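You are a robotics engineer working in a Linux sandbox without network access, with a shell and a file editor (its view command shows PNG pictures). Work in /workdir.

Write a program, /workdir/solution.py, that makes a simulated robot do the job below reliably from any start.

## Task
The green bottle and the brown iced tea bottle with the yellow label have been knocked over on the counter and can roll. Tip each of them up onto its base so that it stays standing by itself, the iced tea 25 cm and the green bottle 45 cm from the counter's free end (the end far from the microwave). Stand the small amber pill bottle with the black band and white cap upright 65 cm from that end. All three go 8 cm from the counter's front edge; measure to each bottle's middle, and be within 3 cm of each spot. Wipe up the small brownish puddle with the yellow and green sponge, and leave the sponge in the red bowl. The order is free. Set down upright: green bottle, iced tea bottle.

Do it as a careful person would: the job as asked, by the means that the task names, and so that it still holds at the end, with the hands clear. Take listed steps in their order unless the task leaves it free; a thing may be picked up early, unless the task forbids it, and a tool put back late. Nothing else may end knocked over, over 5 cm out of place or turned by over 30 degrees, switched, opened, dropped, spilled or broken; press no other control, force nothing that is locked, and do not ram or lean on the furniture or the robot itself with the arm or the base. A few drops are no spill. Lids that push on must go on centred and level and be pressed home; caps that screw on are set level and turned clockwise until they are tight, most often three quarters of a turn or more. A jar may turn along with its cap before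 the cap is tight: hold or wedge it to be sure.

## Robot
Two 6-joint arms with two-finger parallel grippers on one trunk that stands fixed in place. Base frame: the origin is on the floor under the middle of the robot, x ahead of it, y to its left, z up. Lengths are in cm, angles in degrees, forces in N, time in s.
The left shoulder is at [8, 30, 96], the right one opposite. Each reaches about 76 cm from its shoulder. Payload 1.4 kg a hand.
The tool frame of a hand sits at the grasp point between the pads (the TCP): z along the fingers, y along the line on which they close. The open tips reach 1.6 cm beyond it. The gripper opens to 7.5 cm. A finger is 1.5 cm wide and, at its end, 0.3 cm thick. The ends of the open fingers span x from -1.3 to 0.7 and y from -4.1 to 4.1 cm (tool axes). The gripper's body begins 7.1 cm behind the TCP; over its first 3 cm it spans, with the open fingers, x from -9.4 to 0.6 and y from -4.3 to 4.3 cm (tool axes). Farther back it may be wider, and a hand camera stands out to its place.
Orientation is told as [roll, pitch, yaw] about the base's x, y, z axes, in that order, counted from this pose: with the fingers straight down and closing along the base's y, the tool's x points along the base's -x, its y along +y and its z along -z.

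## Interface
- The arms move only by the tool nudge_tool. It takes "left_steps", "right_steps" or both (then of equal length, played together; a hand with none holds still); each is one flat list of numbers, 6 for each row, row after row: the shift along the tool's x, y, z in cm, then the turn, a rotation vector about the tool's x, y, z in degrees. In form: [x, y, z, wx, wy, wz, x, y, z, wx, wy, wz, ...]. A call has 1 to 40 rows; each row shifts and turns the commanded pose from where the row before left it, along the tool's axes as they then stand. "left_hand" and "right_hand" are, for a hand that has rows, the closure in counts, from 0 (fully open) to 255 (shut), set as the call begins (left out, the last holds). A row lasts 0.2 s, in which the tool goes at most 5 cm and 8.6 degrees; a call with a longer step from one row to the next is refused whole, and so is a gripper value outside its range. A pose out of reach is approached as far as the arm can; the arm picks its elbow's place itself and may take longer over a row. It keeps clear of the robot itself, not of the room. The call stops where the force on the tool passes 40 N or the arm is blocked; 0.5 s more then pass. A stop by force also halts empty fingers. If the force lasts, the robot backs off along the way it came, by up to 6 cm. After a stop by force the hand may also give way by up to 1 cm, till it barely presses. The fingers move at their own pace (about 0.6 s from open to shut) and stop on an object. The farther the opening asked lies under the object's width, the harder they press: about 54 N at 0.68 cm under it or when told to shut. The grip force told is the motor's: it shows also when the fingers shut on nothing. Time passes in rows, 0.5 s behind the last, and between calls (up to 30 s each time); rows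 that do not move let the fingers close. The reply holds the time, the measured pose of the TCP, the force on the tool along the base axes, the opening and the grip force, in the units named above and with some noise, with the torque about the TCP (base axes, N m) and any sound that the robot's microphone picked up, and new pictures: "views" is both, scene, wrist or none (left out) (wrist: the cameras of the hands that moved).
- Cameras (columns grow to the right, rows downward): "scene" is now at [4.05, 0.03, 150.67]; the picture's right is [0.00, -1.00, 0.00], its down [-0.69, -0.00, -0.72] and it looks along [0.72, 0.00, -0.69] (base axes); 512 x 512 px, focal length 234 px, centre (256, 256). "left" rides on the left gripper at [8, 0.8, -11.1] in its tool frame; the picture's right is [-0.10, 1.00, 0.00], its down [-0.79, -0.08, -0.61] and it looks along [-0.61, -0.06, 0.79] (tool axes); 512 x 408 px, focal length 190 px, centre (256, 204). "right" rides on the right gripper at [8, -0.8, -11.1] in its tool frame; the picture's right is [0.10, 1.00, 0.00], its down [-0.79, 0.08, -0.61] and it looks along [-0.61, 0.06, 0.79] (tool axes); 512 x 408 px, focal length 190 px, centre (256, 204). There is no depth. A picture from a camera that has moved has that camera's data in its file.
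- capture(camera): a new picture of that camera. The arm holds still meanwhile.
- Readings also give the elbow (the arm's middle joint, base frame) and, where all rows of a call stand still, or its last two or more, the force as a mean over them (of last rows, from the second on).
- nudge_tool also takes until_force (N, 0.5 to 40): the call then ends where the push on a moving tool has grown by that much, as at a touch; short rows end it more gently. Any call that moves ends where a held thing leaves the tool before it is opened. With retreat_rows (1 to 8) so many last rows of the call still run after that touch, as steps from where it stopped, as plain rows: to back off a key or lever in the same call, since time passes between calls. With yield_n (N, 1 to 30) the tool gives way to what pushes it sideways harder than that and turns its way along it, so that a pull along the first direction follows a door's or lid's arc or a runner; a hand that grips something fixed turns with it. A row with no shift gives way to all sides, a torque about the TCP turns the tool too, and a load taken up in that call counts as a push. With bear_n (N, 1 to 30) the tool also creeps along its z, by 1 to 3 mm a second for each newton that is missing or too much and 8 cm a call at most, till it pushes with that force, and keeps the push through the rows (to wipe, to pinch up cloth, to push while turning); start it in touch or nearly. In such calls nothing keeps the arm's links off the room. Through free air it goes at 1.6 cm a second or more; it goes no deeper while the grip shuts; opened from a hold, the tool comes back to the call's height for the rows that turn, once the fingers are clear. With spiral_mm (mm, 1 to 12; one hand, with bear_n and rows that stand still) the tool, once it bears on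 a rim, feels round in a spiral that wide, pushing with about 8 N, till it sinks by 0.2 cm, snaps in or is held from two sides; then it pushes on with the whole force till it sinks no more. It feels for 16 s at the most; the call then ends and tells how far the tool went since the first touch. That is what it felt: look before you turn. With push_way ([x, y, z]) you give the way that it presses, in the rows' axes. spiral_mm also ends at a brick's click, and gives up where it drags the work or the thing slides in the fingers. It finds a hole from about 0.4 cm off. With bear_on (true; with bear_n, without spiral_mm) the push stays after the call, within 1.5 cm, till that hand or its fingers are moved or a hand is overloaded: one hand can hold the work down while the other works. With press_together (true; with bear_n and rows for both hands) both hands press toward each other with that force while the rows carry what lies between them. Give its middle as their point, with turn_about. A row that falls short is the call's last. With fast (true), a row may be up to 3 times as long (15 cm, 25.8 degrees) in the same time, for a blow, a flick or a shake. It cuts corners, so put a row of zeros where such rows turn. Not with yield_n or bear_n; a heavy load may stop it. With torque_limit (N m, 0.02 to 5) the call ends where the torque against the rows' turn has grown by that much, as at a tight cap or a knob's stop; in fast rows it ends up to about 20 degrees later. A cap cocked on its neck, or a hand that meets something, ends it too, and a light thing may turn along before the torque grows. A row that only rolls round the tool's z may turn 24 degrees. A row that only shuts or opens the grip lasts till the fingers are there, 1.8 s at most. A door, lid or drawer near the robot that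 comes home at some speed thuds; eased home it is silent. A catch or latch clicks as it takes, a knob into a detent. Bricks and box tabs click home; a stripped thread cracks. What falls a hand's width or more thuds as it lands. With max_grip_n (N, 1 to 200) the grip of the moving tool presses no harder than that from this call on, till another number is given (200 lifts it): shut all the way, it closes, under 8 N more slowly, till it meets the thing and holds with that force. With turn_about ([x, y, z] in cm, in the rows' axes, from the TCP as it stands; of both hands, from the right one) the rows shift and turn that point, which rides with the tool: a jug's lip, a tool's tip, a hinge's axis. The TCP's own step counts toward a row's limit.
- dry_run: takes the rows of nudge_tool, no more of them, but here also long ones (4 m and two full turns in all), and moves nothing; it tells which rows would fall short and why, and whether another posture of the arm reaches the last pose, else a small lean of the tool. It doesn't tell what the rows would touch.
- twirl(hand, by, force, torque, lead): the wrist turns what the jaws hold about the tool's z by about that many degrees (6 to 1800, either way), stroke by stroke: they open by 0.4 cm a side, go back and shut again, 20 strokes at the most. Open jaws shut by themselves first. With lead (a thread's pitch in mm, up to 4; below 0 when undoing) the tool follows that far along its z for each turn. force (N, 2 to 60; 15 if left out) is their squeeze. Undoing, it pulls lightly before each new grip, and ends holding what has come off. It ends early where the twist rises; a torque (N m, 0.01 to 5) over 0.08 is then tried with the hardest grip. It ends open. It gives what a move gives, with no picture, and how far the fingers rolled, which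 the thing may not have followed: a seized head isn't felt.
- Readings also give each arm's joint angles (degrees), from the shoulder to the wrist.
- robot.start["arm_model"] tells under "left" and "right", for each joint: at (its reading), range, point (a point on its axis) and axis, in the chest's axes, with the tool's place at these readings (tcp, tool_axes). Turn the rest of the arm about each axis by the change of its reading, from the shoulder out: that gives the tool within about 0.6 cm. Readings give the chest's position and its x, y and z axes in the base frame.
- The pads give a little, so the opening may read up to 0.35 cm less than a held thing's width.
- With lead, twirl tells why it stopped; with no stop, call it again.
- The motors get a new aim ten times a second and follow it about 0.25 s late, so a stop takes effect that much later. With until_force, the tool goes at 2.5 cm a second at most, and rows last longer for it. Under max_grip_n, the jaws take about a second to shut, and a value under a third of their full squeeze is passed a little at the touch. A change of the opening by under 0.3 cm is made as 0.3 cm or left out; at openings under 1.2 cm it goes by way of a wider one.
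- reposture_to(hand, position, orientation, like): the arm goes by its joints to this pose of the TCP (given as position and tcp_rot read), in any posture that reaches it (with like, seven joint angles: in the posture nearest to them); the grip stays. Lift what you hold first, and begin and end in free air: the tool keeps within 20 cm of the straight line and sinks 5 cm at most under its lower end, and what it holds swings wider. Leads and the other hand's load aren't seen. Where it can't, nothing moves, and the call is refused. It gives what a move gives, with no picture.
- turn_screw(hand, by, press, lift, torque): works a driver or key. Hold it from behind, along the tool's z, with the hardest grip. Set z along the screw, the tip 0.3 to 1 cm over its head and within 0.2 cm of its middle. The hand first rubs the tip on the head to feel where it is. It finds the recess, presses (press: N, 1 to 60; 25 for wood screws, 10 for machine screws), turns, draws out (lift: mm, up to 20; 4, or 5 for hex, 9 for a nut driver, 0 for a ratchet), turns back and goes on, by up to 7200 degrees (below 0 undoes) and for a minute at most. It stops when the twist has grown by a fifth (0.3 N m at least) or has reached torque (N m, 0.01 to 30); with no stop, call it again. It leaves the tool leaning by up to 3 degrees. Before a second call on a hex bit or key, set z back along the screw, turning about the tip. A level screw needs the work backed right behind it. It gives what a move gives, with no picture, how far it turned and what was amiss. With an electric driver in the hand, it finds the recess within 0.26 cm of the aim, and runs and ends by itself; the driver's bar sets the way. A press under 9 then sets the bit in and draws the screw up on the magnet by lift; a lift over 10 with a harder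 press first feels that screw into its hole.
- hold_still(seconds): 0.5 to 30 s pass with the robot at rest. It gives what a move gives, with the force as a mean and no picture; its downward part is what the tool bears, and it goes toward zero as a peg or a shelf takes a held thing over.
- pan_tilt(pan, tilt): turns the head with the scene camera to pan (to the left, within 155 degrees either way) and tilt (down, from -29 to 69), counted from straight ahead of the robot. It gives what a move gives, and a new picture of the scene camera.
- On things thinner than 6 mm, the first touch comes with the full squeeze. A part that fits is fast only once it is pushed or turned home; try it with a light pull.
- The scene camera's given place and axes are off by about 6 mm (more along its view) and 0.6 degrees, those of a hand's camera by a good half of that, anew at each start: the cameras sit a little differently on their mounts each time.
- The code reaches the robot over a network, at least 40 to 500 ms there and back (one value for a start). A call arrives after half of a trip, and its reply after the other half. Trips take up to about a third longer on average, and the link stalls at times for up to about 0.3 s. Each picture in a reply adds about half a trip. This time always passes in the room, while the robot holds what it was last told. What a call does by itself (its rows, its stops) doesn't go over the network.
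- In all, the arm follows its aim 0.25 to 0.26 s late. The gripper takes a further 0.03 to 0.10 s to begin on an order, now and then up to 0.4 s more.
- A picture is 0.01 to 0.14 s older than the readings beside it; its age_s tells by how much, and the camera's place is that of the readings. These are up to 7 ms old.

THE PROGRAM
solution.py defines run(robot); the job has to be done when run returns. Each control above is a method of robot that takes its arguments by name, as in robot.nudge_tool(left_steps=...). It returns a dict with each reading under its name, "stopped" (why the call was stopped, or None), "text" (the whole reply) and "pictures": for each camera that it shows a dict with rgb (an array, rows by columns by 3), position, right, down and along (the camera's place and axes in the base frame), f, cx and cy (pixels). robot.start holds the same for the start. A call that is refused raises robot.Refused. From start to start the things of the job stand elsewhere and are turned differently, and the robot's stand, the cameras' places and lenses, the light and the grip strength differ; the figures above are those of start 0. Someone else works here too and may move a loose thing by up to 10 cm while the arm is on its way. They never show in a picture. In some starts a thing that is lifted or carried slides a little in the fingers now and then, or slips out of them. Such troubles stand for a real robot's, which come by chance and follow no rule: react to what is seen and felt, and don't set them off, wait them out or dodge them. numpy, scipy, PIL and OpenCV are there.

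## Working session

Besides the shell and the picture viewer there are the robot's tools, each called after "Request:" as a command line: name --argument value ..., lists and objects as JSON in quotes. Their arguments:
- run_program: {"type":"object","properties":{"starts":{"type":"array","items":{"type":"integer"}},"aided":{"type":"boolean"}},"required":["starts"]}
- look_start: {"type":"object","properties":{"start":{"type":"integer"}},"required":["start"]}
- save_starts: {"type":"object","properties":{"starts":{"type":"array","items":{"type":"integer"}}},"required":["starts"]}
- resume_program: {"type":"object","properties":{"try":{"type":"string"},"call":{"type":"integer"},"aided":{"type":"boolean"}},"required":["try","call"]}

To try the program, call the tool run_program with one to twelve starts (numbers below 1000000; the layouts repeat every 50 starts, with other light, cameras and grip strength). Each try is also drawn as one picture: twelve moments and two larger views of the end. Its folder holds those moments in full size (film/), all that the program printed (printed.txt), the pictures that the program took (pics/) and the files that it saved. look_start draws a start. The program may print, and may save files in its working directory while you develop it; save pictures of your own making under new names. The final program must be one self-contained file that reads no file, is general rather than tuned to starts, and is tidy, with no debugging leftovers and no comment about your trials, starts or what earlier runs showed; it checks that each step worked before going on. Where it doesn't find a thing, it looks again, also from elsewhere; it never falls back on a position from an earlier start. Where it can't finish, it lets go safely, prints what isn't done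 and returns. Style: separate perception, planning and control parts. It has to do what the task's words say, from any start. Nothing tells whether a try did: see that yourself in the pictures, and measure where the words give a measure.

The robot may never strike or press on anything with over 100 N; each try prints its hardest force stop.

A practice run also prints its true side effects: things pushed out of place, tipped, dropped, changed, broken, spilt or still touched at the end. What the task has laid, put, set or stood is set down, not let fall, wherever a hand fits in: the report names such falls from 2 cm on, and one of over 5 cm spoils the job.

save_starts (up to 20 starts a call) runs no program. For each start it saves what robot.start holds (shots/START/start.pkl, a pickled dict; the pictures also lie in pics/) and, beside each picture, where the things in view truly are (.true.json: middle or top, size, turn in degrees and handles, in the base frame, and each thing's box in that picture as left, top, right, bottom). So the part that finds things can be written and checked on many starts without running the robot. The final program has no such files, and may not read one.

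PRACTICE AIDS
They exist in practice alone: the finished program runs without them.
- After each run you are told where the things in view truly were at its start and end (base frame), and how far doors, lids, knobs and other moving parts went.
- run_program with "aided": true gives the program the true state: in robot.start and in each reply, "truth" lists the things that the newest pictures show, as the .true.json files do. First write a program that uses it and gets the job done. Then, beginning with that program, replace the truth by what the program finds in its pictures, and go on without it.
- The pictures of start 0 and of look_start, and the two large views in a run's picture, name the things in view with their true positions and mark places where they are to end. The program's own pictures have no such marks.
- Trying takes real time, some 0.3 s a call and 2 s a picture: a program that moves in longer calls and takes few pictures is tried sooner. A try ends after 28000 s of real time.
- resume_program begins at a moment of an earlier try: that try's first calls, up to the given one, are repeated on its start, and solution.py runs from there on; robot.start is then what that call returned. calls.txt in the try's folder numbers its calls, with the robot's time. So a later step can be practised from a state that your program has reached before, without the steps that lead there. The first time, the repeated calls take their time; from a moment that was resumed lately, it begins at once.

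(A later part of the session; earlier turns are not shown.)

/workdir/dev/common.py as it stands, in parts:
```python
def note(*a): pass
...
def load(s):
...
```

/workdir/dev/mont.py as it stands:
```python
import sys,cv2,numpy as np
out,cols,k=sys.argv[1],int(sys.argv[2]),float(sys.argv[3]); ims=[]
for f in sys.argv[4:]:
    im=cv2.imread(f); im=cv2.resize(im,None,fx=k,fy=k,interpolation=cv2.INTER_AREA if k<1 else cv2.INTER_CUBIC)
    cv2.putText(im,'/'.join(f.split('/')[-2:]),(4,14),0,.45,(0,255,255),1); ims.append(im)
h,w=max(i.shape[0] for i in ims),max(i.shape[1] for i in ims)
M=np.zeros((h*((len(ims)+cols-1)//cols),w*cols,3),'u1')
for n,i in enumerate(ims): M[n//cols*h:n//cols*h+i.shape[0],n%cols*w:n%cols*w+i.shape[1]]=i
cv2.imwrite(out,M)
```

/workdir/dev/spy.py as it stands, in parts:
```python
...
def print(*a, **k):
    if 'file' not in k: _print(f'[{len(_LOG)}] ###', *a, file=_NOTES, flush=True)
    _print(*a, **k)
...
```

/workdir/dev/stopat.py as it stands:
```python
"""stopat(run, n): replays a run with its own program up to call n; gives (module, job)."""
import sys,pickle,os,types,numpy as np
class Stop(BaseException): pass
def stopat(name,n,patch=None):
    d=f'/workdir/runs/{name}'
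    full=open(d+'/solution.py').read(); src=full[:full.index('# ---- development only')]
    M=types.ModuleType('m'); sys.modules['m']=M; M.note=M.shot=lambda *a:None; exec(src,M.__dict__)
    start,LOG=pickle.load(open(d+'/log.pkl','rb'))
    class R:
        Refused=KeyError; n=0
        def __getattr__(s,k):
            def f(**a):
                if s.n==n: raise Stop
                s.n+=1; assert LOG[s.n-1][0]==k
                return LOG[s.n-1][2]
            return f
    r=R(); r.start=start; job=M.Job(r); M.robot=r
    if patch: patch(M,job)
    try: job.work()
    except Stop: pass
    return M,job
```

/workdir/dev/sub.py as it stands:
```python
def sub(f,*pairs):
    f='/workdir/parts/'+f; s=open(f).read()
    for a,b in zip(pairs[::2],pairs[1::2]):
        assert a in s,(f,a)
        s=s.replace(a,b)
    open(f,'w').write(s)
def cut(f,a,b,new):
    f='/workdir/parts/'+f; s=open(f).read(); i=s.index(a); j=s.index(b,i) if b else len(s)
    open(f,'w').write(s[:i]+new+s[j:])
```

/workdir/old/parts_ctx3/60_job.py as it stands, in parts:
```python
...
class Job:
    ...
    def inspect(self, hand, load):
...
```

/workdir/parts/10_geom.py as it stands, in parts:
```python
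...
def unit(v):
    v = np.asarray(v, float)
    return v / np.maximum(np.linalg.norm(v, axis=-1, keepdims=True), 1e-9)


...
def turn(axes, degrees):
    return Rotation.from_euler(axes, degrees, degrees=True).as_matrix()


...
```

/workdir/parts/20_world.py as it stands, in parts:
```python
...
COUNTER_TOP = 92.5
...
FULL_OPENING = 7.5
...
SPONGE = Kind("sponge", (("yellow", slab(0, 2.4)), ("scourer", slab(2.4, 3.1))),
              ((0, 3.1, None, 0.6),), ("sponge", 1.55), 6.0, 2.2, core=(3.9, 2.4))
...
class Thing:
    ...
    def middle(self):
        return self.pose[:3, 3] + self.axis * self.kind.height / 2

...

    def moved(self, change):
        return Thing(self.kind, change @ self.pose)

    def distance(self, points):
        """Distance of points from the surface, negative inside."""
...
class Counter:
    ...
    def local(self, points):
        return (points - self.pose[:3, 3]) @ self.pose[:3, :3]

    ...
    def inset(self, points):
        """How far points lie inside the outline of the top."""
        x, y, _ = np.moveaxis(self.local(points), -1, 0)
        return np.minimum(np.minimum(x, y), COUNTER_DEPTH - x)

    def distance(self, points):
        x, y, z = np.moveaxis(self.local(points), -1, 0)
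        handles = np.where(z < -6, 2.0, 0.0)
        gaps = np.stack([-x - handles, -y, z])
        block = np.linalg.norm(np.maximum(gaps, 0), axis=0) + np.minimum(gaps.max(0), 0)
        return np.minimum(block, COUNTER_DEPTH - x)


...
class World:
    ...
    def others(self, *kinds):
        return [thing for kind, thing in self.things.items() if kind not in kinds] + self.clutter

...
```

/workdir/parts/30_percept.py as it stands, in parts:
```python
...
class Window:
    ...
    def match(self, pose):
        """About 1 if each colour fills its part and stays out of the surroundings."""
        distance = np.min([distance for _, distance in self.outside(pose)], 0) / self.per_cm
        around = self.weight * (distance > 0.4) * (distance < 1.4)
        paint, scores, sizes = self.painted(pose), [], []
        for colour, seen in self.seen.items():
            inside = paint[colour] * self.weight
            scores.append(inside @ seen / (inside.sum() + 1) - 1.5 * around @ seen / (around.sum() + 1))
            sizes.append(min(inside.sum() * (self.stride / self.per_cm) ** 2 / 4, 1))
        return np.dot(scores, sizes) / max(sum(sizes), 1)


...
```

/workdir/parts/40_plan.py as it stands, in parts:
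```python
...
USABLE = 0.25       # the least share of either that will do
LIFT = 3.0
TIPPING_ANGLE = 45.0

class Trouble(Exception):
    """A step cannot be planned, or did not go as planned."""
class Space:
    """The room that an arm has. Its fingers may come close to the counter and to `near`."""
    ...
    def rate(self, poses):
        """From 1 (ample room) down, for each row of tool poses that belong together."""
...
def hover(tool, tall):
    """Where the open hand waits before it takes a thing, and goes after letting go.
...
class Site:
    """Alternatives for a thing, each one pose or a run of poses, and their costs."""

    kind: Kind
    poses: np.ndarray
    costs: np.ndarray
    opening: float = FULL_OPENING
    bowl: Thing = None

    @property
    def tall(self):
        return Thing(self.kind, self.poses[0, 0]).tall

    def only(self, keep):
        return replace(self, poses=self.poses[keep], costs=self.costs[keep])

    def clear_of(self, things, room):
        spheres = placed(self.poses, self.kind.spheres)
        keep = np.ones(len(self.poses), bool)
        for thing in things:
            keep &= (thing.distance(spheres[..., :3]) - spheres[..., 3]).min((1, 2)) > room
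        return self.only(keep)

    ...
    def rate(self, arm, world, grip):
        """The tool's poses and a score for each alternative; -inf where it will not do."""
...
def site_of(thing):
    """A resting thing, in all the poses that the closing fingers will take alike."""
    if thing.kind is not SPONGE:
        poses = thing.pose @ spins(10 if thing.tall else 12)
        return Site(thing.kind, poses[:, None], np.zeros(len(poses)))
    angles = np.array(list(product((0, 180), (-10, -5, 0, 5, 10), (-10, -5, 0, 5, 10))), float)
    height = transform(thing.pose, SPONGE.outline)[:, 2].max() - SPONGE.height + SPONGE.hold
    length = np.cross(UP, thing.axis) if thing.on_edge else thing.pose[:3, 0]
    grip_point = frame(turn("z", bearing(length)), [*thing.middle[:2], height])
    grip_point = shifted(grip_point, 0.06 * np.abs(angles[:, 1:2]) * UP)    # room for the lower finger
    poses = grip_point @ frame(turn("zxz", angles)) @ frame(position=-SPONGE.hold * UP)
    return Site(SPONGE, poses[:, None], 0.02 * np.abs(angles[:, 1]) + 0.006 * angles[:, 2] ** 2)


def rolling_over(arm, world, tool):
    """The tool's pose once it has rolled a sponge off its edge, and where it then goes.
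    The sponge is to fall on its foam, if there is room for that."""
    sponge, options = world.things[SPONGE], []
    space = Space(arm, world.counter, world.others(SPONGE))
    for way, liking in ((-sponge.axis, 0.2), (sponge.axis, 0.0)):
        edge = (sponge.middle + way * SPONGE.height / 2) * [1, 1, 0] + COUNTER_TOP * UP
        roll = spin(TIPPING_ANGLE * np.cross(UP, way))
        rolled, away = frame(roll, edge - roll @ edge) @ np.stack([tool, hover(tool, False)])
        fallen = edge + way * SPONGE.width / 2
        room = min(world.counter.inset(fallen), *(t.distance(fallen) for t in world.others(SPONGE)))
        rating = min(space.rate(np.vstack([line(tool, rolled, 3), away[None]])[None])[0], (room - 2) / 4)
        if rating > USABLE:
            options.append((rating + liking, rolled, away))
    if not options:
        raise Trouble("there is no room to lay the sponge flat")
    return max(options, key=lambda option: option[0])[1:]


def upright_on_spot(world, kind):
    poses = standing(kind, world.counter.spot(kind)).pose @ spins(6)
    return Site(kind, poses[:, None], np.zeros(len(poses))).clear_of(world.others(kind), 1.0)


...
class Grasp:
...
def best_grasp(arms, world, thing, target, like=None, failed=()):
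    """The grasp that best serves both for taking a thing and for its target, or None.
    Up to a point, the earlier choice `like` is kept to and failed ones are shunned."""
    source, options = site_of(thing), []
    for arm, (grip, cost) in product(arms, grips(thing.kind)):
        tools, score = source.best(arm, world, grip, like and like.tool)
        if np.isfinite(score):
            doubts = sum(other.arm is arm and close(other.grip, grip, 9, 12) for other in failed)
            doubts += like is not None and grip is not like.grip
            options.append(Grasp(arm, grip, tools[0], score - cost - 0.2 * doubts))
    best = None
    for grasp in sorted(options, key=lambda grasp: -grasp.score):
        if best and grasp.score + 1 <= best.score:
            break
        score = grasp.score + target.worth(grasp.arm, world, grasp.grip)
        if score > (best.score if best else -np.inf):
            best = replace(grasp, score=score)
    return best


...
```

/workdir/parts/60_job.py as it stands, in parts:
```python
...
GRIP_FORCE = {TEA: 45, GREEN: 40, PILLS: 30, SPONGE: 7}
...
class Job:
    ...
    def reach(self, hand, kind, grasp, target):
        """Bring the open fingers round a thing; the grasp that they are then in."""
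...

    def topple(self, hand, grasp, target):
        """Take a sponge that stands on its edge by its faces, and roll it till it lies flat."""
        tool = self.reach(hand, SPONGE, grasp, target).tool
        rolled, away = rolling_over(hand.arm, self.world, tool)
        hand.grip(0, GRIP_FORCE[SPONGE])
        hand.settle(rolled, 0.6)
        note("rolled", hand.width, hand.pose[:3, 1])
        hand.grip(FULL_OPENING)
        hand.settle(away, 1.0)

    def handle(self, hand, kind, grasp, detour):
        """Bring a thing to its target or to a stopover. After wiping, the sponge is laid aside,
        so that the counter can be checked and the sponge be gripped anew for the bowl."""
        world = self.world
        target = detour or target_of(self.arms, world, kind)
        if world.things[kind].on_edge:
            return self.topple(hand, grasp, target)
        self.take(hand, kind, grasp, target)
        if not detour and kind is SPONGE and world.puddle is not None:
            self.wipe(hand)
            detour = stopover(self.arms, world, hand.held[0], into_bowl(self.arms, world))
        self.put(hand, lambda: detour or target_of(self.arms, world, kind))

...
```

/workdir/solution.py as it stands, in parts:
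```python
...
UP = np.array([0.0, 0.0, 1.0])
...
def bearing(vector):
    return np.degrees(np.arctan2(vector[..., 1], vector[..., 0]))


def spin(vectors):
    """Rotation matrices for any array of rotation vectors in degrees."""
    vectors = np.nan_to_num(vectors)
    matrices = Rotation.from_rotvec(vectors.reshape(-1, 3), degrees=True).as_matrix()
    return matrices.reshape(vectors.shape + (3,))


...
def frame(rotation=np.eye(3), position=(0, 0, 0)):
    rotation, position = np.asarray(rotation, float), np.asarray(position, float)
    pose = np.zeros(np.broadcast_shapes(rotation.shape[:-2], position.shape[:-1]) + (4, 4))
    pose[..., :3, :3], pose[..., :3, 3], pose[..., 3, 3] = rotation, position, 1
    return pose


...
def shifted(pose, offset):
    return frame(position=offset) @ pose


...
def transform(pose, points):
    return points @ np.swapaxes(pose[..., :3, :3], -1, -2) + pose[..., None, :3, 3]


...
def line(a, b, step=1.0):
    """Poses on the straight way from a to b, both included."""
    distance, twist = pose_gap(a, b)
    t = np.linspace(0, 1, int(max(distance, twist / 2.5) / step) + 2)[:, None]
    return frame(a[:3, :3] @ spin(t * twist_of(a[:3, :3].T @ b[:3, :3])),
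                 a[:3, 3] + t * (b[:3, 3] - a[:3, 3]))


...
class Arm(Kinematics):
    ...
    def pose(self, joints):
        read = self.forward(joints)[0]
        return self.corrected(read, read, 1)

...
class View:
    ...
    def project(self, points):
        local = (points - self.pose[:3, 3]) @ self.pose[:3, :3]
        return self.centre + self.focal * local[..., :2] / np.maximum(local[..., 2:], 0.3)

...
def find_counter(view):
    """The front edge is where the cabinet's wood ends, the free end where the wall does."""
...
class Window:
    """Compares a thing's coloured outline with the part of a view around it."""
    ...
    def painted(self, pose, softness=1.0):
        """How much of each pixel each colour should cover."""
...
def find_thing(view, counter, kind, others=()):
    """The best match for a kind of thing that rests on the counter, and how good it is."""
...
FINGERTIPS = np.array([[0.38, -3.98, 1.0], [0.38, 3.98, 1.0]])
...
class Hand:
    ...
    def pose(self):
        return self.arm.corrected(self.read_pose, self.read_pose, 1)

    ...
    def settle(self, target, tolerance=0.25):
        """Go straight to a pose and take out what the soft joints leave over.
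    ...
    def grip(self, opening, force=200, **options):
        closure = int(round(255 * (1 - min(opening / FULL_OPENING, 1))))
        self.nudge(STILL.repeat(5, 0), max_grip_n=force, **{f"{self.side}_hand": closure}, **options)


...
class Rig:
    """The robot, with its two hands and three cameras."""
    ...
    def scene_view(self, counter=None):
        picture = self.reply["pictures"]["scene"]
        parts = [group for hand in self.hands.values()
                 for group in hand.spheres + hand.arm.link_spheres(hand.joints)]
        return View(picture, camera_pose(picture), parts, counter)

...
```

```bash
cd /workdir; python3 dev/mont.py view/m.png 3 1 runs/020_start141/fit_037_8.png runs/020_start141/fit_052_13.png runs/020_start141/fit_048_10.png runs/020_start284/fit_035_8.png runs/020_start284/fit_045_10.png runs/020_start284/fit_052_13.png; sed -n 38,47p runs/020_start141/calls_full.txt | cut -c1-220;  sed -n 36,44p runs/020_start284/calls_full.txt | cut -c1-220; python3 - <<'E'
import pickle
for r in ('020_start141','020_start284'):
    s,L=pickle.load(open(f'/workdir/runs/{r}/log.pkl','rb'))
    last=None
    for i,(k,a,x) in enumerate(L[:56]):
        t=[t for t in x.get('truth',[]) if t.get('name')=='sponge'] if isinstance(x.get('truth'),list) else x.get('truth')
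        if t and t!=last: print(i+1,t); last=t
E
```

```text
[38] nudge_tool {'left_steps': 1} t=105.5 p=[40.47, 26.06, 101.19] F=[-0.1, 0.7, 0.7] w=7.5 g=0.0 stop=None | ''
[39] nudge_tool {'left_steps': 1} t=106.5 p=[40.47, 26.06, 101.22] F=[-2.3, 2.1, -2.6] w=7.5 g=0.0 stop=None | ''
[40] nudge_tool {'left_steps': 1} t=107.4 p=[40.5, 26.15, 101.27] F=[-1.2, 1.1, -2.7] w=7.5 g=0.0 stop=None | ''
[41] nudge_tool {'left_steps': 5} t=109.4 p=[40.64, 25.98, 98.45] F=[4.2, -2.5, 1.6] w=7.5 g=0.1 stop=None | ''
[42] nudge_tool {'left_steps': 1} t=110.3 p=[40.44, 26.05, 97.86] F=[-1.7, 0.9, -1.2] w=7.5 g=0.0 stop=None | ''
[43] nudge_tool {'left_steps': 5, 'max_grip_n': 7, 'left_hand': 255} t=115.3 p=[40.49, 26.08, 97.82] F=[0.4, -1.1, 0.1] w=2.6 g=3.7 stop=None | ''
[44] nudge_tool {'left_steps': 18} t=119.7 p=[36.3, 27.98, 98.01] F=[0.3, -2.6, 1.3] w=2.3 g=5.8 stop=None | ''
[45] nudge_tool {'left_steps': 5, 'max_grip_n': 200, 'left_hand': 0} t=121.8 p=[36.35, 27.99, 98.05] F=[0.3, -2.1, 1.3] w=7.5 g=0.1 stop=None | ''
[46] nudge_tool {'left_steps': 9} t=124.3 p=[30.06, 29.04, 101.46] F=[1.1, 0.2, -2.5] w=7.5 g=0.0 stop=None | ''
[47] nudge_tool {'left_steps': 19} t=128.9 p=[10.68, 58.72, 119.97] F=[0.9, -2.2, -2.5] w=7.5 g=0.1 stop=None | ''
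[36] nudge_tool {'left_steps': 4} t=112.4 p=[45.06, 19.82, 101.3] F=[-2.0, 1.9, -1.2] w=7.51 g=0.1 stop=None | ''
[37] nudge_tool {'left_steps': 1} t=113.5 p=[45.1, 19.81, 101.58] F=[-3.6, 4.4, -2.9] w=7.51 g=0.0 stop=None | ''
[38] nudge_tool {'left_steps': 1} t=114.6 p=[45.29, 19.78, 101.8] F=[2.3, -1.5, 1.0] w=7.51 g=0.1 stop=None | ''
[39] nudge_tool {'left_steps': 5} t=116.5 p=[45.13, 19.79, 98.31] F=[2.3, -2.7, 1.9] w=7.51 g=0.0 stop=None | ''
[40] nudge_tool {'left_steps': 5, 'max_grip_n': 7, 'left_hand': 255} t=121.6 p=[44.99, 19.91, 98.22] F=[0.4, 0.5, 0.5] w=2.31 g=5.8 stop=None | ''
[41] nudge_tool {'left_steps': 18} t=126.0 p=[41.46, 21.96, 97.8] F=[1.7, -1.7, 0.6] w=2.31 g=5.7 stop=None | ''
[42] nudge_tool {'left_steps': 5, 'max_grip_n': 200, 'left_hand': 0} t=128.3 p=[41.46, 21.97, 97.79] F=[1.1, -0.7, 1.0] w=7.51 g=0.1 stop=None | ''
[43] nudge_tool {'left_steps': 9} t=131.0 p=[35.1, 23.97, 101.73] F=[0.8, 1.9, -2.0] w=7.51 g=0.0 stop=None | ''
[44] nudge_tool {'left_steps': 23} t=136.5 p=[11.19, 58.8, 120.0] F=[3.0, -1.9, -4.3] w=7.51 g=0.1 stop=None | ''
1 [{'name': 'sponge', 'centre': [39.8, 26.4, 94.1], 'corners': [[37.5, 31.3, 92.8], [36.2, 22.4, 94.2], [42.1, 21.5, 92.8], [43.4, 30.4, 92.8]], 'top_z': 95.7}]
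13 [{'name': 'sponge', 'centre': [39.2, 26.5, 94.9], 'corners': [[37.0, 31.5, 94.7], [35.1, 22.9, 95.5], [41.4, 21.4, 95.1], [43.4, 30.1, 94.3]], 'top_z': 97.7}]
14 [{'name': 'sponge', 'centre': [38.0, 26.6, 95.8], 'corners': [[38.1, 31.5, 97.7], [34.7, 22.8, 97.4], [38.0, 21.6, 94.0], [41.3, 30.3, 94.3]], 'top_z': 99.2}]
15 [{'name': 'sponge', 'centre': [38.0, 26.5, 95.8], 'corners': [[38.0, 31.5, 97.7], [34.7, 22.8, 97.3], [38.0, 21.6, 93.9], [41.3, 30.3, 94.3]], 'top_z': 99.2}]
16 [{'name': 'sponge', 'centre': [37.9, 26.6, 95.9], 'corners': [[37.9, 31.5, 97.7], [34.6, 22.8, 97.3], [37.9, 21.6, 94.0], [41.2, 30.3, 94.4]], 'top_z': 99.3}]
17 [{'name': 'sponge', 'centre': [38.3, 26.5, 95.8], 'corners': [[38.5, 31.4, 97.7], [35.2, 22.7, 97.6], [38.1, 21.6, 93.8], [41.4, 30.3, 93.9]], 'top_z': 99.0}]
18 [{'name': 'sponge', 'centre': [38.7, 26.3, 95.8], 'corners': [[39.7, 31.1, 97.7], [35.2, 22.9, 97.6], [37.8, 21.5, 93.8], [42.3, 29.6, 93.9]], 'top_z': 99.0}]
19 [{'name': 'sponge', 'centre': [38.9, 26.2, 95.8], 'corners': [[40.1, 31.0, 97.7], [35.1, 23.1, 97.6], [37.7, 21.5, 93.8], [42.6, 29.4, 93.9]], 'top_z': 99.0}]
21 [{'name': 'sponge', 'centre': [39.4, 26.0, 95.8], 'corners': [[39.6, 31.0, 97.6], [36.0, 22.4, 97.5], [39.0, 21.1, 93.9], [42.9, 29.5, 94.2]], 'top_z': 99.1}]
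22 [{'name': 'sponge', 'centre': [39.4, 26.0, 95.8], 'corners': [[39.7, 31.0, 97.6], [36.0, 22.4, 97.5], [39.0, 21.1, 93.9], [42.9, 29.5, 94.2]], 'top_z': 99.1}]
23 [{'name': 'sponge', 'centre': [39.6, 25.9, 95.8], 'corners': [[40.2, 30.8, 97.7], [36.2, 22.4, 97.6], [39.0, 21.1, 93.8], [43.0, 29.5, 93.9]], 'top_z': 99.0}]
24 [{'name': 'sponge', 'centre': [39.6, 26.0, 95.8], 'corners': [[39.6, 31.0, 97.5], [36.2, 22.3, 97.5], [39.4, 21.0, 94.0], [42.9, 29.6, 94.1]], 'top_z': 99.1}]
26 [{'name': 'sponge', 'centre': [39.9, 25.9, 95.8], 'corners': [[40.2, 30.8, 97.7], [36.7, 22.1, 97.6], [39.5, 21.0, 93.8], [43.0, 29.6, 93.9]], 'top_z': 99.0}]
28 [{'name': 'sponge', 'centre': [39.6, 26.0, 95.8], 'corners': [[39.5, 30.9, 97.5], [36.4, 22.2, 97.5], [39.6, 21.0, 94.0], [42.8, 29.8, 94.1]], 'top_z': 99.1}]
29 [{'name': 'sponge', 'centre': [39.8, 25.9, 95.8], 'corners': [[40.0, 30.8, 97.7], [36.8, 22.0, 97.6], [39.7, 21.0, 93.8], [42.9, 29.7, 93.9]], 'top_z': 99.0}]
43 [{'name': 'sponge', 'centre': [40.3, 25.7, 95.7], 'corners': [[41.0, 30.6, 97.6], [36.7, 22.3, 97.5], [39.6, 20.8, 93.8], [43.8, 29.2, 93.9]], 'top_z': 99.0}]
44 [{'name': 'sponge', 'centre': [37.3, 27.0, 97.2], 'corners': [[36.6, 32.3, 98.4], [32.5, 24.3, 97.9], [38.1, 21.6, 95.9], [42.1, 29.7, 96.3]], 'top_z': 100.6}]
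45 [{'name': 'sponge', 'centre': [39.0, 26.5, 95.8], 'corners': [[39.4, 31.5, 97.7], [35.9, 22.8, 97.6], [38.7, 21.7, 93.8], [42.2, 30.3, 93.9]], 'top_z': 99.0}]
1 [{'name': 'sponge', 'centre': [44.8, 20.5, 94.1], 'corners': [[42.9, 25.6, 92.8], [40.8, 16.9, 94.2], [46.7, 15.4, 92.8], [48.8, 24.2, 92.8]], 'top_z': 95.7}]
16 [{'name': 'sponge', 'centre': [42.6, 21.3, 95.9], 'corners': [[43.1, 26.3, 97.5], [38.7, 18.1, 97.4], [42.1, 16.3, 94.3], [46.4, 24.5, 94.5]], 'top_z': 99.4}]
17 [{'name': 'sponge', 'centre': [43.7, 20.7, 95.8], 'corners': [[44.8, 25.5, 93.9], [39.9, 17.6, 93.8], [42.6, 15.9, 97.7], [47.4, 23.8, 97.6]], 'top_z': 99.0}]
18 [{'name': 'sponge', 'centre': [43.9, 20.6, 95.8], 'corners': [[45.1, 25.4, 94.0], [40.0, 17.6, 93.9], [42.7, 15.8, 97.6], [47.8, 23.5, 97.6]], 'top_z': 99.1}]
19 [{'name': 'sponge', 'centre': [43.2, 21.0, 95.9], 'corners': [[44.1, 25.8, 97.7], [39.3, 17.8, 97.4], [42.4, 16.1, 94.0], [47.1, 24.1, 94.3]], 'top_z': 99.2}]
20 [{'name': 'sponge', 'centre': [44.3, 20.4, 95.8], 'corners': [[45.0, 25.3, 97.6], [40.6, 17.1, 97.6], [43.5, 15.5, 93.9], [48.0, 23.6, 94.1]], 'top_z': 99.1}]
21 [{'name': 'sponge', 'centre': [44.3, 20.4, 95.8], 'corners': [[45.0, 25.3, 97.6], [40.6, 17.1, 97.5], [43.5, 15.5, 93.9], [48.0, 23.6, 94.1]], 'top_z': 99.1}]
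22 [{'name': 'sponge', 'centre': [44.5, 20.3, 95.8], 'corners': [[45.5, 25.1, 97.7], [40.8, 17.0, 97.6], [43.5, 15.5, 93.8], [48.1, 23.5, 93.9]], 'top_z': 99.0}]
23 [{'name': 'sponge', 'centre': [44.4, 20.3, 95.8], 'corners': [[44.9, 25.3, 97.5], [40.8, 16.9, 97.5], [43.8, 15.4, 94.0], [48.0, 23.7, 94.1]], 'top_z': 99.1}]
25 [{'name': 'sponge', 'centre': [44.6, 20.2, 95.8], 'corners': [[45.4, 25.0, 97.7], [41.1, 16.8, 97.6], [43.8, 15.4, 93.8], [48.1, 23.6, 93.9]], 'top_z': 99.0}]
27 [{'name': 'sponge', 'centre': [44.5, 20.3, 95.8], 'corners': [[45.2, 25.1, 97.6], [40.9, 16.8, 97.5], [44.0, 15.3, 94.0], [47.8, 23.8, 94.1]], 'top_z': 99.1}]
28 [{'name': 'sponge', 'centre': [44.7, 20.2, 95.8], 'corners': [[45.3, 25.0, 97.7], [41.3, 16.6, 97.6], [44.2, 15.3, 93.8], [48.1, 23.7, 93.9]], 'top_z': 99.0}]
40 [{'name': 'sponge', 'centre': [45.1, 19.9, 95.7], 'corners': [[46.1, 24.8, 97.6], [41.3, 16.7, 97.5], [44.0, 15.2, 93.8], [48.8, 23.2, 95.0]], 'top_z': 99.0}]
41 [{'name': 'sponge', 'centre': [42.9, 21.0, 96.0], 'corners': [[42.6, 26.5, 97.0], [37.9, 18.8, 96.9], [43.1, 15.6, 94.9], [47.8, 23.2, 94.8]], 'top_z': 99.2}]
42 [{'name': 'sponge', 'centre': [41.9, 21.5, 95.1], 'corners': [[41.5, 27.1, 95.0], [36.7, 19.4, 95.0], [42.3, 16.0, 95.2], [47.0, 23.6, 95.2]], 'top_z': 97.6}]
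43 [{'name': 'sponge', 'centre': [42.8, 19.6, 94.1], 'corners': [[43.0, 25.0, 95.4], [37.8, 17.7, 95.4], [42.7, 14.2, 95.4], [47.9, 21.5, 95.4]], 'top_z': 95.7}]
```

View /workdir/view/m.png

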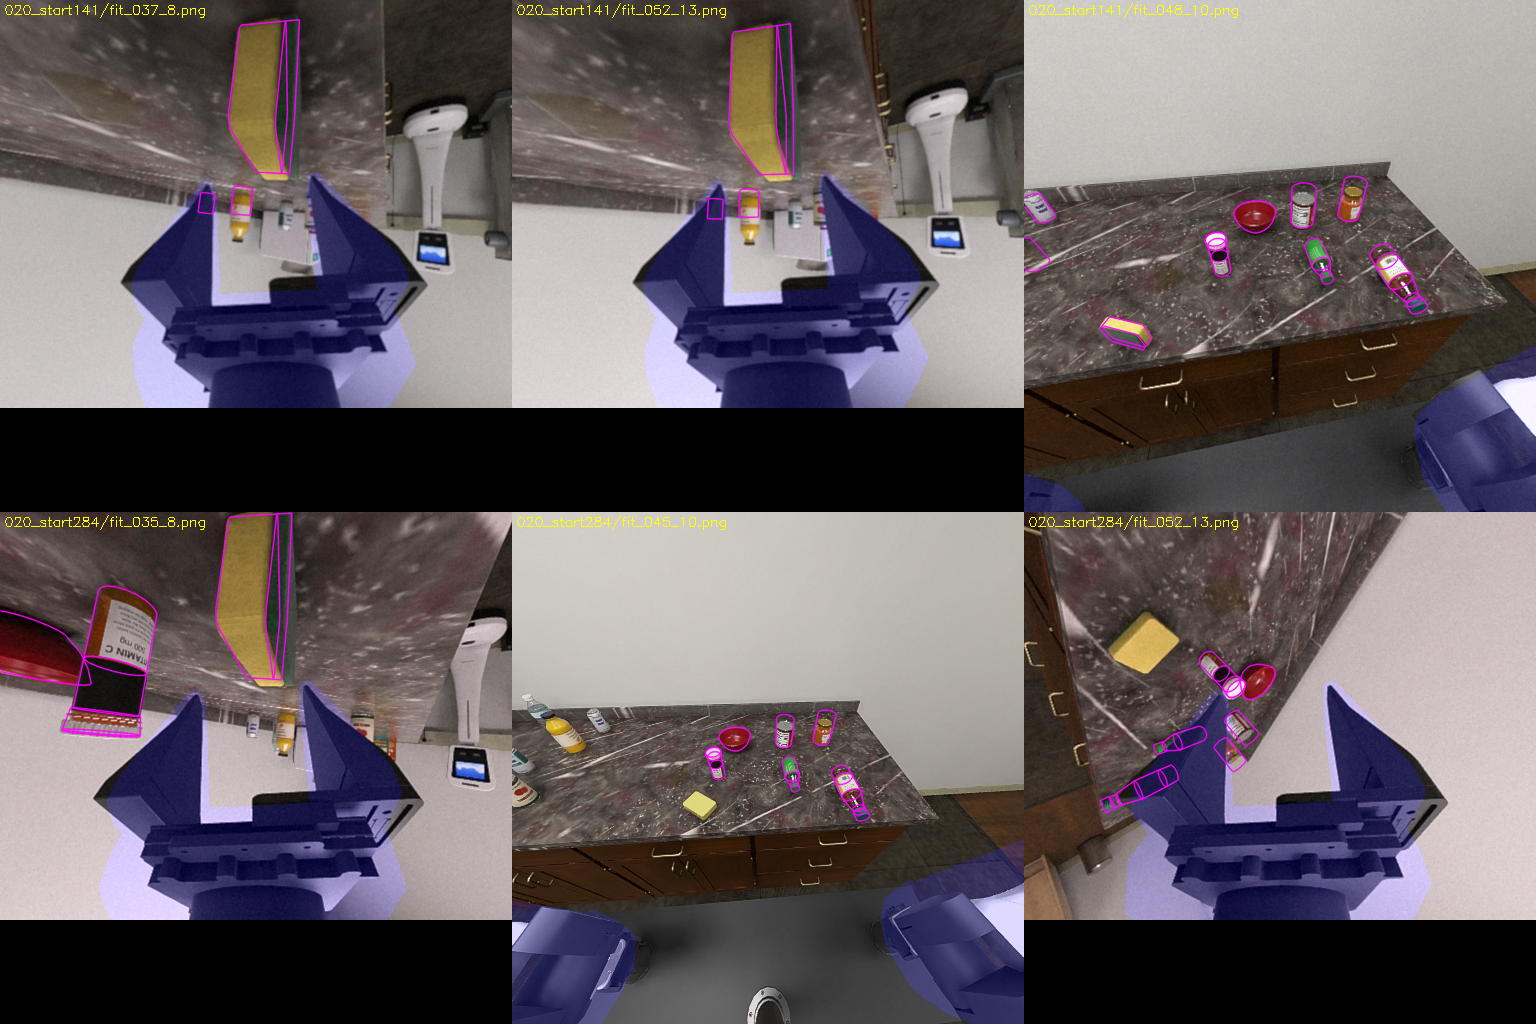

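```bash
cd /workdir; export OMP_NUM_THREADS=1; cat > dev/t_flip.py <<'E'
import pickle,glob,sys,os,numpy as np
sys.path.insert(0,'/workdir'); import solution as M
rows=[]
for d in sorted(glob.glob('/workdir/runs/01[4-9]*')+glob.glob('/workdir/runs/02*')):
    try: s,L=pickle.load(open(d+'/log.pkl','rb'))
    except Exception: continue
    def sp(i):
        t=[t for t in L[i][2].get('truth') or [] if t.get('name')=='sponge']
        return t[0] if t else None
    for i,(k,a,x) in enumerate(L):
        side='left' if 'left_steps' in a else 'right'
        h=a.get(side+'_hand',0)
        if (a.get('max_grip_n') in (7,12) and h==255) or h==78:
            j=max(j for j in range(i) if L[j][1].get('views')=='both')
            t0,t1,t2=sp(j),sp(i-1),sp(i)
            if not(t0 and t1 and t2) or t0['top_z']>96.2: continue
            R=M.turn('xyz',x[side+'_tcp_rot'])@M.FINGERS_DOWN
            y=R[:,1]*(1 if R[2,1]>0 else -1)
            c=np.array(t0['corners']); e=[c[1]-c[0],c[2]-c[1]]; e=max(e,key=np.linalg.norm)
            yh=M.unit(y*[1,1,0])
            rows.append((os.path.basename(d),i+1,y[2],np.degrees(np.arccos(-R[2,2])),t1['top_z'],t2['top_z'],x[side+'_grip_width'],(np.array(t1['centre'])-t0['centre'])@yh,(np.array(t2['centre'])-t0['centre'])@yh,np.degrees(np.arcsin(M.unit(e*[1,1,0])@yh))))
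pickle.dump(rows,open('/tmp/flip.pkl','wb'))
E
time python3 dev/t_flip.py; python3 - <<'E'
import pickle,numpy as np
R=pickle.load(open('/tmp/flip.pkl','rb')); print(len(R))
for r in R:
    if r[4]>96.2 or r[6]<3: print(r[0],r[1],*np.round(r[2:],2))
a=np.array([r[2:] for r in R])
for lo,hi in ((0,.05),(.05,.12),(.12,.4)):
    m=(a[:,0]>=lo)&(a[:,0]<hi); ok=m&(a[:,2]<96.2)&(a[:,4]>3)
    print(lo,m.sum(),'tipped on the way down',(a[m,2]>96.2).sum(),'narrow',(a[m,4]<3).sum(),'shift',a[ok,6].mean().round(2),a[ok,6].std().round(2),'yaw',a[ok,7].std().round(1))
E
```

```text
164
014_start34 22 0.17 42.59 95.7 96.7 1.3 0.0 1.48 10.99
017_start247 69 0.0 44.7 95.7 96.1 0.0 0.0 0.55 8.1
017_start249 146 0.09 67.02 95.7 95.7 0.0 0.0 -2.05 -4.34
018_start255 141 0.02 75.14 95.7 96.3 2.94 0.0 -0.12 2.28
019_start105 89 0.07 42.89 99.3 99.1 2.48 2.32 0.69 -7.36
019_start105 228 0.16 34.05 99.1 99.4 2.53 -0.92 -0.04 -3.31
019_start121 89 0.22 37.01 99.0 99.2 2.43 0.6 0.33 -7.62
019_start122 139 0.03 69.19 95.7 96.3 1.51 0.0 0.01 -1.48
019_start149 183 0.1 52.65 95.7 96.7 2.9 0.0 0.49 15.16
019_start284 298 0.22 45.59 99.0 99.1 2.58 -0.47 0.01 -4.75
020_start141 18 0.15 46.38 99.0 99.0 5.2 -1.45 -1.0 11.1
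020_start141 24 0.15 46.4 99.0 99.1 2.84 -0.02 -0.06 11.17
020_start284 17 0.16 46.17 99.4 99.0 5.2 -2.33 -1.08 11.75
020_start284 23 0.16 45.65 99.0 99.1 2.86 -0.19 -0.28 11.83
0 105 tipped on the way down 0 narrow 3 shift 0.02 0.11 yaw 2.6
0.05 40 tipped on the way down 1 narrow 3 shift 0.1 0.16 yaw 3.3
0.12 19 tipped on the way down 7 narrow 6 shift 0.29 0.07 yaw 5.7
real	0m8.098s
user	0m1.615s
sys	0m2.916s
```

```bash
cd /workdir/dev; export OMP_NUM_THREADS=1; python3 - <<'E'
from sub import *
cut('40_plan.py','def rolling_over','def upright_on_spot','''def astride(tool, sponge):
    """The tool's pose with the fingertips equally far from the sponge's sides.
    A tip that came down on its rim would tip the sponge up."""
    across = np.cross(UP, sponge.lengthwise)
    tips = transform(tool, FINGERTIPS * [0, 1, 1.6]).mean(0)
    return shifted(tool, (sponge.middle - tips) @ across * across)


def leaning_over(arm, world, tool):
    """Where the tool holds a sponge, taken by its faces, so aslant that it will fall flat.
    It is to fall on its foam, if that can be done."""
    sponge, options = world.things[SPONGE], []
    space = Space(arm, world.counter, world.others(SPONGE))
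    for sign, aside in product((-1, 1), (0, 4, 8)):
        way = sign * sponge.axis
        hinge, tilt = np.cross(UP, way), np.degrees(np.arctan(tool[2, 1] / (tool[:3, 1] @ way)))
        edge = (sponge.middle + way * SPONGE.height / 2) * [1, 1, 0] + COUNTER_TOP * UP
        leaning = frame(spin((TIPPING_ANGLE + tilt) * hinge) @ tool[:3, :3],
                        spin(TIPPING_ANGLE * hinge) @ (tool[:3, 3] - edge) + edge - aside * way)
        fallen = edge + (SPONGE.width / 2 - aside) * way
        room = min(world.counter.inset(fallen), *(t.distance(fallen) for t in world.others(SPONGE)))
        poses = np.vstack([line(tool, leaning, 3), [hover(leaning, False)]])
        rating = min(space.rate(poses[None])[0], (room - 3) / 4)
        if rating > USABLE:
            options.append((rating - 0.15 * sign - 0.02 * aside, leaning))
    if not options:
        raise Trouble("there is no room to lay the sponge flat")
    return max(options, key=lambda option: option[0])[1]


''')
sub('40_plan.py','''    length = np.cross(UP, thing.axis) if thing.on_edge else thing.pose[:3, 0]
    grip_point = frame(turn("z", bearing(length)), [*thing.middle[:2], height])
''','''    grip_point = frame(turn("z", bearing(thing.lengthwise)), [*thing.middle[:2], height])
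''','''            options.append(Grasp(arm, grip, tools[0], score - cost - 0.2 * doubts))
''','''            tool = astride(tools[0], thing) if thing.kind is SPONGE else tools[0]
            options.append(Grasp(arm, grip, tool, score - cost - 0.2 * doubts))
''',"TIPPING_ANGLE = 45.0","TIPPING_ANGLE = 50.0")
sub('20_world.py','''    def moved(self, change):''','''    @property
    def lengthwise(self):
        """The level direction along the sides by which a resting sponge is gripped."""
        return np.cross(UP, self.axis) if self.on_edge else self.pose[:3, 0]

    def moved(self, change):''')
cut('60_job.py','    def topple','    def handle','''    def lay_flat(self, hand, grasp, target):
        """Take a sponge that stands on its edge by its faces, lean it over and let it sink."""
        tool = self.reach(hand, SPONGE, grasp, target).tool
        leaning = leaning_over(hand.arm, self.world, tool)
        hand.grip(0, GRIP_FORCE[SPONGE])
        hand.settle(shifted(leaning, UP), 0.6)
        hand.settle(shifted(leaning, -0.7 * UP), 0.4)
        note("rolled", hand.width, hand.pose[:3, 1])
        hand.grip(SPONGE.width)
        hand.settle(hover(hand.pose, False), 1.0)
        hand.grip(FULL_OPENING)

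''')
sub('60_job.py','self.topple(','self.lay_flat(')
E
cd ..; dev/b.sh; cat dev/common.py | head -40; cat > dev/t_ud.py <<'E'
import sys; sys.path.insert(0,'/workdir/dev')
from stopat import *
import pickle
np.set_printoptions(precision=2,suppress=True,linewidth=200)
import solution as M
M.note=M.shot=lambda *a:None
start,LOG=pickle.load(open('/workdir/runs/020_start284/log.pkl','rb'))
class R: pass
r=R(); r.start=start; rig=M.Rig(r)
rig.reply=LOG[44][2]; c=M.find_counter(rig.scene_view()); v=rig.scene_view(c)
t,m=M.find_thing(v,c,M.SPONGE); print(t.middle,m)
w=M.Window(v,t); p=w.painted(t.pose)
for col,seen in w.seen.items():
    ins=p[col]*w.weight; print(col,ins@seen/ins.sum(),ins.sum()*(w.stride/w.per_cm)**2)
px=v.project(t.middle+1.5*M.UP).astype(int); print([x[px[1],px[0]] for x in v.hsv])
E
PYTHONPATH=. python3 dev/t_ud.py
```

```text
def note(*a): pass
def shot(*a): pass
import pickle,json,sys,glob,os,time
for f in sorted(glob.glob('/workdir/parts/*.py')):
    exec(compile(open(f).read(),f,'exec'))
np.set_printoptions(precision=2,suppress=True,linewidth=200)
ARMS={s:Arm(s) for s in SIDES}
def load(s):
    d=pickle.load(open(f'/workdir/shots/{s}/start.pkl','rb')); t={}
    for c in ['left','right','scene']:
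        t.update({x['name']:x for x in json.load(open(f'/workdir/shots/{s}/pics/000_{c}.true.json'))['things']})
    o=np.array(t['counter top']['top'][:2])+[-35.5,-67]
    cs=np.array(t['sponge']['corners']); e=max([cs[1]-cs[0],cs[2]-cs[1]],key=lambda v:np.hypot(*v[:2]))
    T={TEA:lying(TEA,np.array(t['iced tea bottle']['centre'][:2])+[-.15,0],183),GREEN:lying(GREEN,np.array(t['green bottle']['centre'][:2])+[-.2,0],181.5),
       PILLS:standing(PILLS,t['pill bottle']['centre']),BOWL:standing(BOWL,t['red bowl']['centre']),SPONGE:standing(SPONGE,t['sponge']['centre'],np.degrees(np.arctan2(e[1],e[0])))}
    return d,T,Counter(frame(position=[*o,COUNTER_TOP]))
ALL=sorted(int(s) for s in os.listdir('/workdir/shots'))
def true_world(s):
    d,T,C=load(s)
    def cyl(x,y,r,h): return standing(Kind('x',((None,band(0,h,r)),),((0,h,None,r),)),C.point(x,y))
    g=grid((-6,6),(-6,6),3,0.).reshape(-1,3); g=g[(g[:,0]/4)**2+(g[:,1]/5.5)**2<1]
    return World(None,C,T,[cyl(44,45,4,12),cyl(45,25,4,12),cyl(35,130,6,25)],g+C.point(24.5,90))
def robot_parts(r,sides=SIDES,links=True):
    parts=[]
    for s in sides:
        T=frame(turn('xyz',r[s+'_tcp_rot'])@FINGERS_DOWN,r[s+'_position'])
        g=ARMS[s].hand_spheres(r[s+'_grip_width'])
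        parts+=[placed(T,x) for x in (g if links else g[:-1])]
        if links: parts+=ARMS[s].link_spheres(np.delete(r[s+'_joint angles'],2))
    return parts
def draw(view,things,k=1,gain=90):
    im=np.clip(view.rgb*gain,0,255); im[...,2]+=40*(1-view.free); im=np.clip(im,0,255).astype('u1')
    im=cv2.resize(im,None,fx=k,fy=k,interpolation=cv2.INTER_CUBIC)
    for t in things:
        for c,p in t.kind.parts:
            o=(view.outline(transform(t.pose,p))+.5)*k-.5
            cv2.polylines(im,[(np.clip(o,-3000,3000)*16).astype('i4')],True,(255,0,255),1,cv2.LINE_AA,4)
    return im
def desc(T):
    z=T[:3,2]; return 'az%4.0f th%3.0f'%(bearing(z),np.degrees(np.arccos(-z[2])))Traceback (most recent call last):
  File "/workdir/dev/t_ud.py", line 5, in <module>
    import solution as M
  File "/workdir/solution.py", line 9, in <module>
    import cv2
ModuleNotFoundError: No module named 'cv2'
```

```bash
cd /workdir; export OMP_NUM_THREADS=1; sed -i "s#^import solution as M#sys.path.insert(0,'/workdir'); import solution as M#" dev/t_ud.py; python3 dev/t_ud.py
```

```text
[43.73 19.35 94.05] 0.3620133399963379
yellow 0.97032565 73.44833243478477
scourer 0.0 4.846825862060328
[np.float32(55.85781), np.float32(0.45802662), np.float32(2.805)]
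```

```bash
cd /workdir; export OMP_NUM_THREADS=1; cat > dev/t_false.py <<'E'
import sys; sys.path.insert(0,'/workdir/dev')
from stopat import *
import pickle,glob
np.set_printoptions(precision=2,suppress=True,linewidth=200)
sys.path.insert(0,'/workdir'); import solution as M
M.note=M.shot=lambda *a:None
old=M.Window.match
import inspect,textwrap
src=textwrap.dedent(inspect.getsource(old)).replace("min(inside.sum() *","min(inside[paint[colour] > 0.9].sum() *")
ns={}; exec(src,M.__dict__,ns); new=ns['match']
class R: pass
for d in sys.argv[1:]:
    start,LOG=pickle.load(open(d+'/log.pkl','rb'))
    r=R(); r.start=start; rig=M.Rig(r)
    i=44 if d.endswith('020_start284') else 7
    rig.reply=LOG[i][2]; c=M.find_counter(rig.scene_view()); v=rig.scene_view(c); out=[]
    for f in (old,new):
        M.Window.match=f
        ms=[M.find_thing(v,c,k) for k in M.KINDS]
        t,m=M.find_thing(v,c,M.SPONGE,[ms[3][0]])
        out+=[np.array([x[1] for x in ms]),round(m,2),t and c.local(t.middle)[:2].round()]
    print(d[5:],*out,flush=True)
E
(python3 dev/t_false.py runs/020_start284 $(ls -d runs/017*) > /tmp/a.txt & python3 dev/t_false.py $(ls -d runs/018*) > /tmp/b.txt; wait); cat /tmp/a.txt /tmp/b.txt
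```

```text
020_start284 [0.88 0.79 0.79 0.36 0.85] 0.3 [25. 47.] [0.88 0.79 0.79 0.72 0.85] 0.39 [58. 23.]
017_start237 [0.9  0.77 0.79 0.88 0.84] 0.28 [24. 47.] [0.9  0.77 0.79 0.88 0.84] 0.43 [57. 22.]
017_start238 [0.85 0.81 0.79 0.78 0.85] 0.37 [26. 47.] [0.85 0.81 0.79 0.78 0.85] 0.43 [59. 25.]
017_start240 [0.9  0.85 0.82 0.83 0.88] 0.35 [26. 47.] [0.9  0.85 0.82 0.83 0.88] 0.4 [59. 26.]
017_start242 [0.88 0.81 0.83 0.85 0.86] 0.23 [ 45. 140.] [0.88 0.81 0.83 0.85 0.86] 0.42 [59. 24.]
017_start243 [0.9  0.83 0.82 0.85 0.81] 0.22 [58. 26.] [0.9  0.83 0.82 0.85 0.81] 0.38 [58. 26.]
017_start244 [0.87 0.8  0.75 0.8  0.71] 0.35 [25. 47.] [0.87 0.8  0.75 0.8  0.71] 0.42 [58. 24.]
017_start245 [0.89 0.83 0.79 0.87 0.61] 0.22 [58. 26.] [0.89 0.83 0.79 0.87 0.61] 0.4 [58. 26.]
017_start246 [0.9  0.76 0.81 0.85 0.83] 0.23 [56. 23.] [0.9  0.76 0.81 0.85 0.83] 0.38 [56. 23.]
017_start247 [0.88 0.79 0.77 0.88 0.72] 0.3 [25. 48.] [0.88 0.79 0.77 0.88 0.72] 0.37 [59. 22.]
017_start248 [0.88 0.8  0.77 0.85 0.8 ] 0.22 [56. 23.] [0.88 0.8  0.77 0.85 0.8 ] 0.44 [56. 23.]
017_start249 [0.89 0.77 0.8  0.79 0.84] 0.3 [24. 47.] [0.89 0.77 0.8  0.79 0.84] 0.36 [57. 22.]
017_start278 [0.87 0.84 0.8  0.86 0.82] 0.23 [56. 26.] [0.87 0.84 0.8  0.86 0.82] 0.46 [57. 26.]
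018_start247 [0.89 0.79 0.77 0.88 0.72] 0.2 [ 45. 139.] [0.89 0.79 0.77 0.88 0.72] 0.37 [58. 23.]
018_start255 [0.88 0.81 0.82 0.85 0.85] 0.34 [25. 46.] [0.88 0.81 0.82 0.85 0.85] 0.45 [57. 25.]
018_start275 [0.87 0.82 0.82 0.82 0.82] 0.34 [25. 46.] [0.87 0.82 0.82 0.82 0.82] 0.43 [57. 25.]
018_start280 [0.85 0.78 0.76 0.88 0.8 ] 0.39 [25. 46.] [0.85 0.78 0.76 0.88 0.8 ] 0.39 [25. 46.]
018_start283 [0.86 0.77 0.76 0.87 0.81] 0.21 [56. 25.] [0.86 0.77 0.76 0.87 0.81] 0.43 [56. 25.]
018_start284 [0.89 0.79 0.79 0.86 0.85] 0.3 [25. 47.] [0.89 0.79 0.79 0.86 0.85] 0.39 [58. 23.]
018_start287 [0.89 0.75 0.76 0.92 0.85] 0.22 [57. 22.] [0.89 0.75 0.76 0.92 0.85] 0.36 [57. 22.]
018_start289 [0.86 0.79 0.8  0.88 0.85] 0.38 [25. 47.] [0.86 0.79 0.8  0.88 0.85] 0.37 [57. 25.]
018_start291 [0.88 0.78 0.78 0.82 0.84] 0.21 [ 44. 138.] [0.88 0.78 0.78 0.82 0.84] 0.41 [57. 22.]
018_start292 [0.85 0.78 0.75 0.81 0.83] 0.36 [25. 47.] [0.85 0.78 0.75 0.81 0.83] 0.38 [57. 24.]
018_start297 [0.85 0.75 0.71 0.84 0.68] 0.2 [ 44. 137.] [0.85 0.75 0.71 0.84 0.68] 0.39 [57. 22.]
018_start299 [0.85 0.74 0.74 0.79 0.83] 0.2 [ 44. 136.] [0.85 0.74 0.74 0.79 0.83] 0.4 [56. 22.]
```

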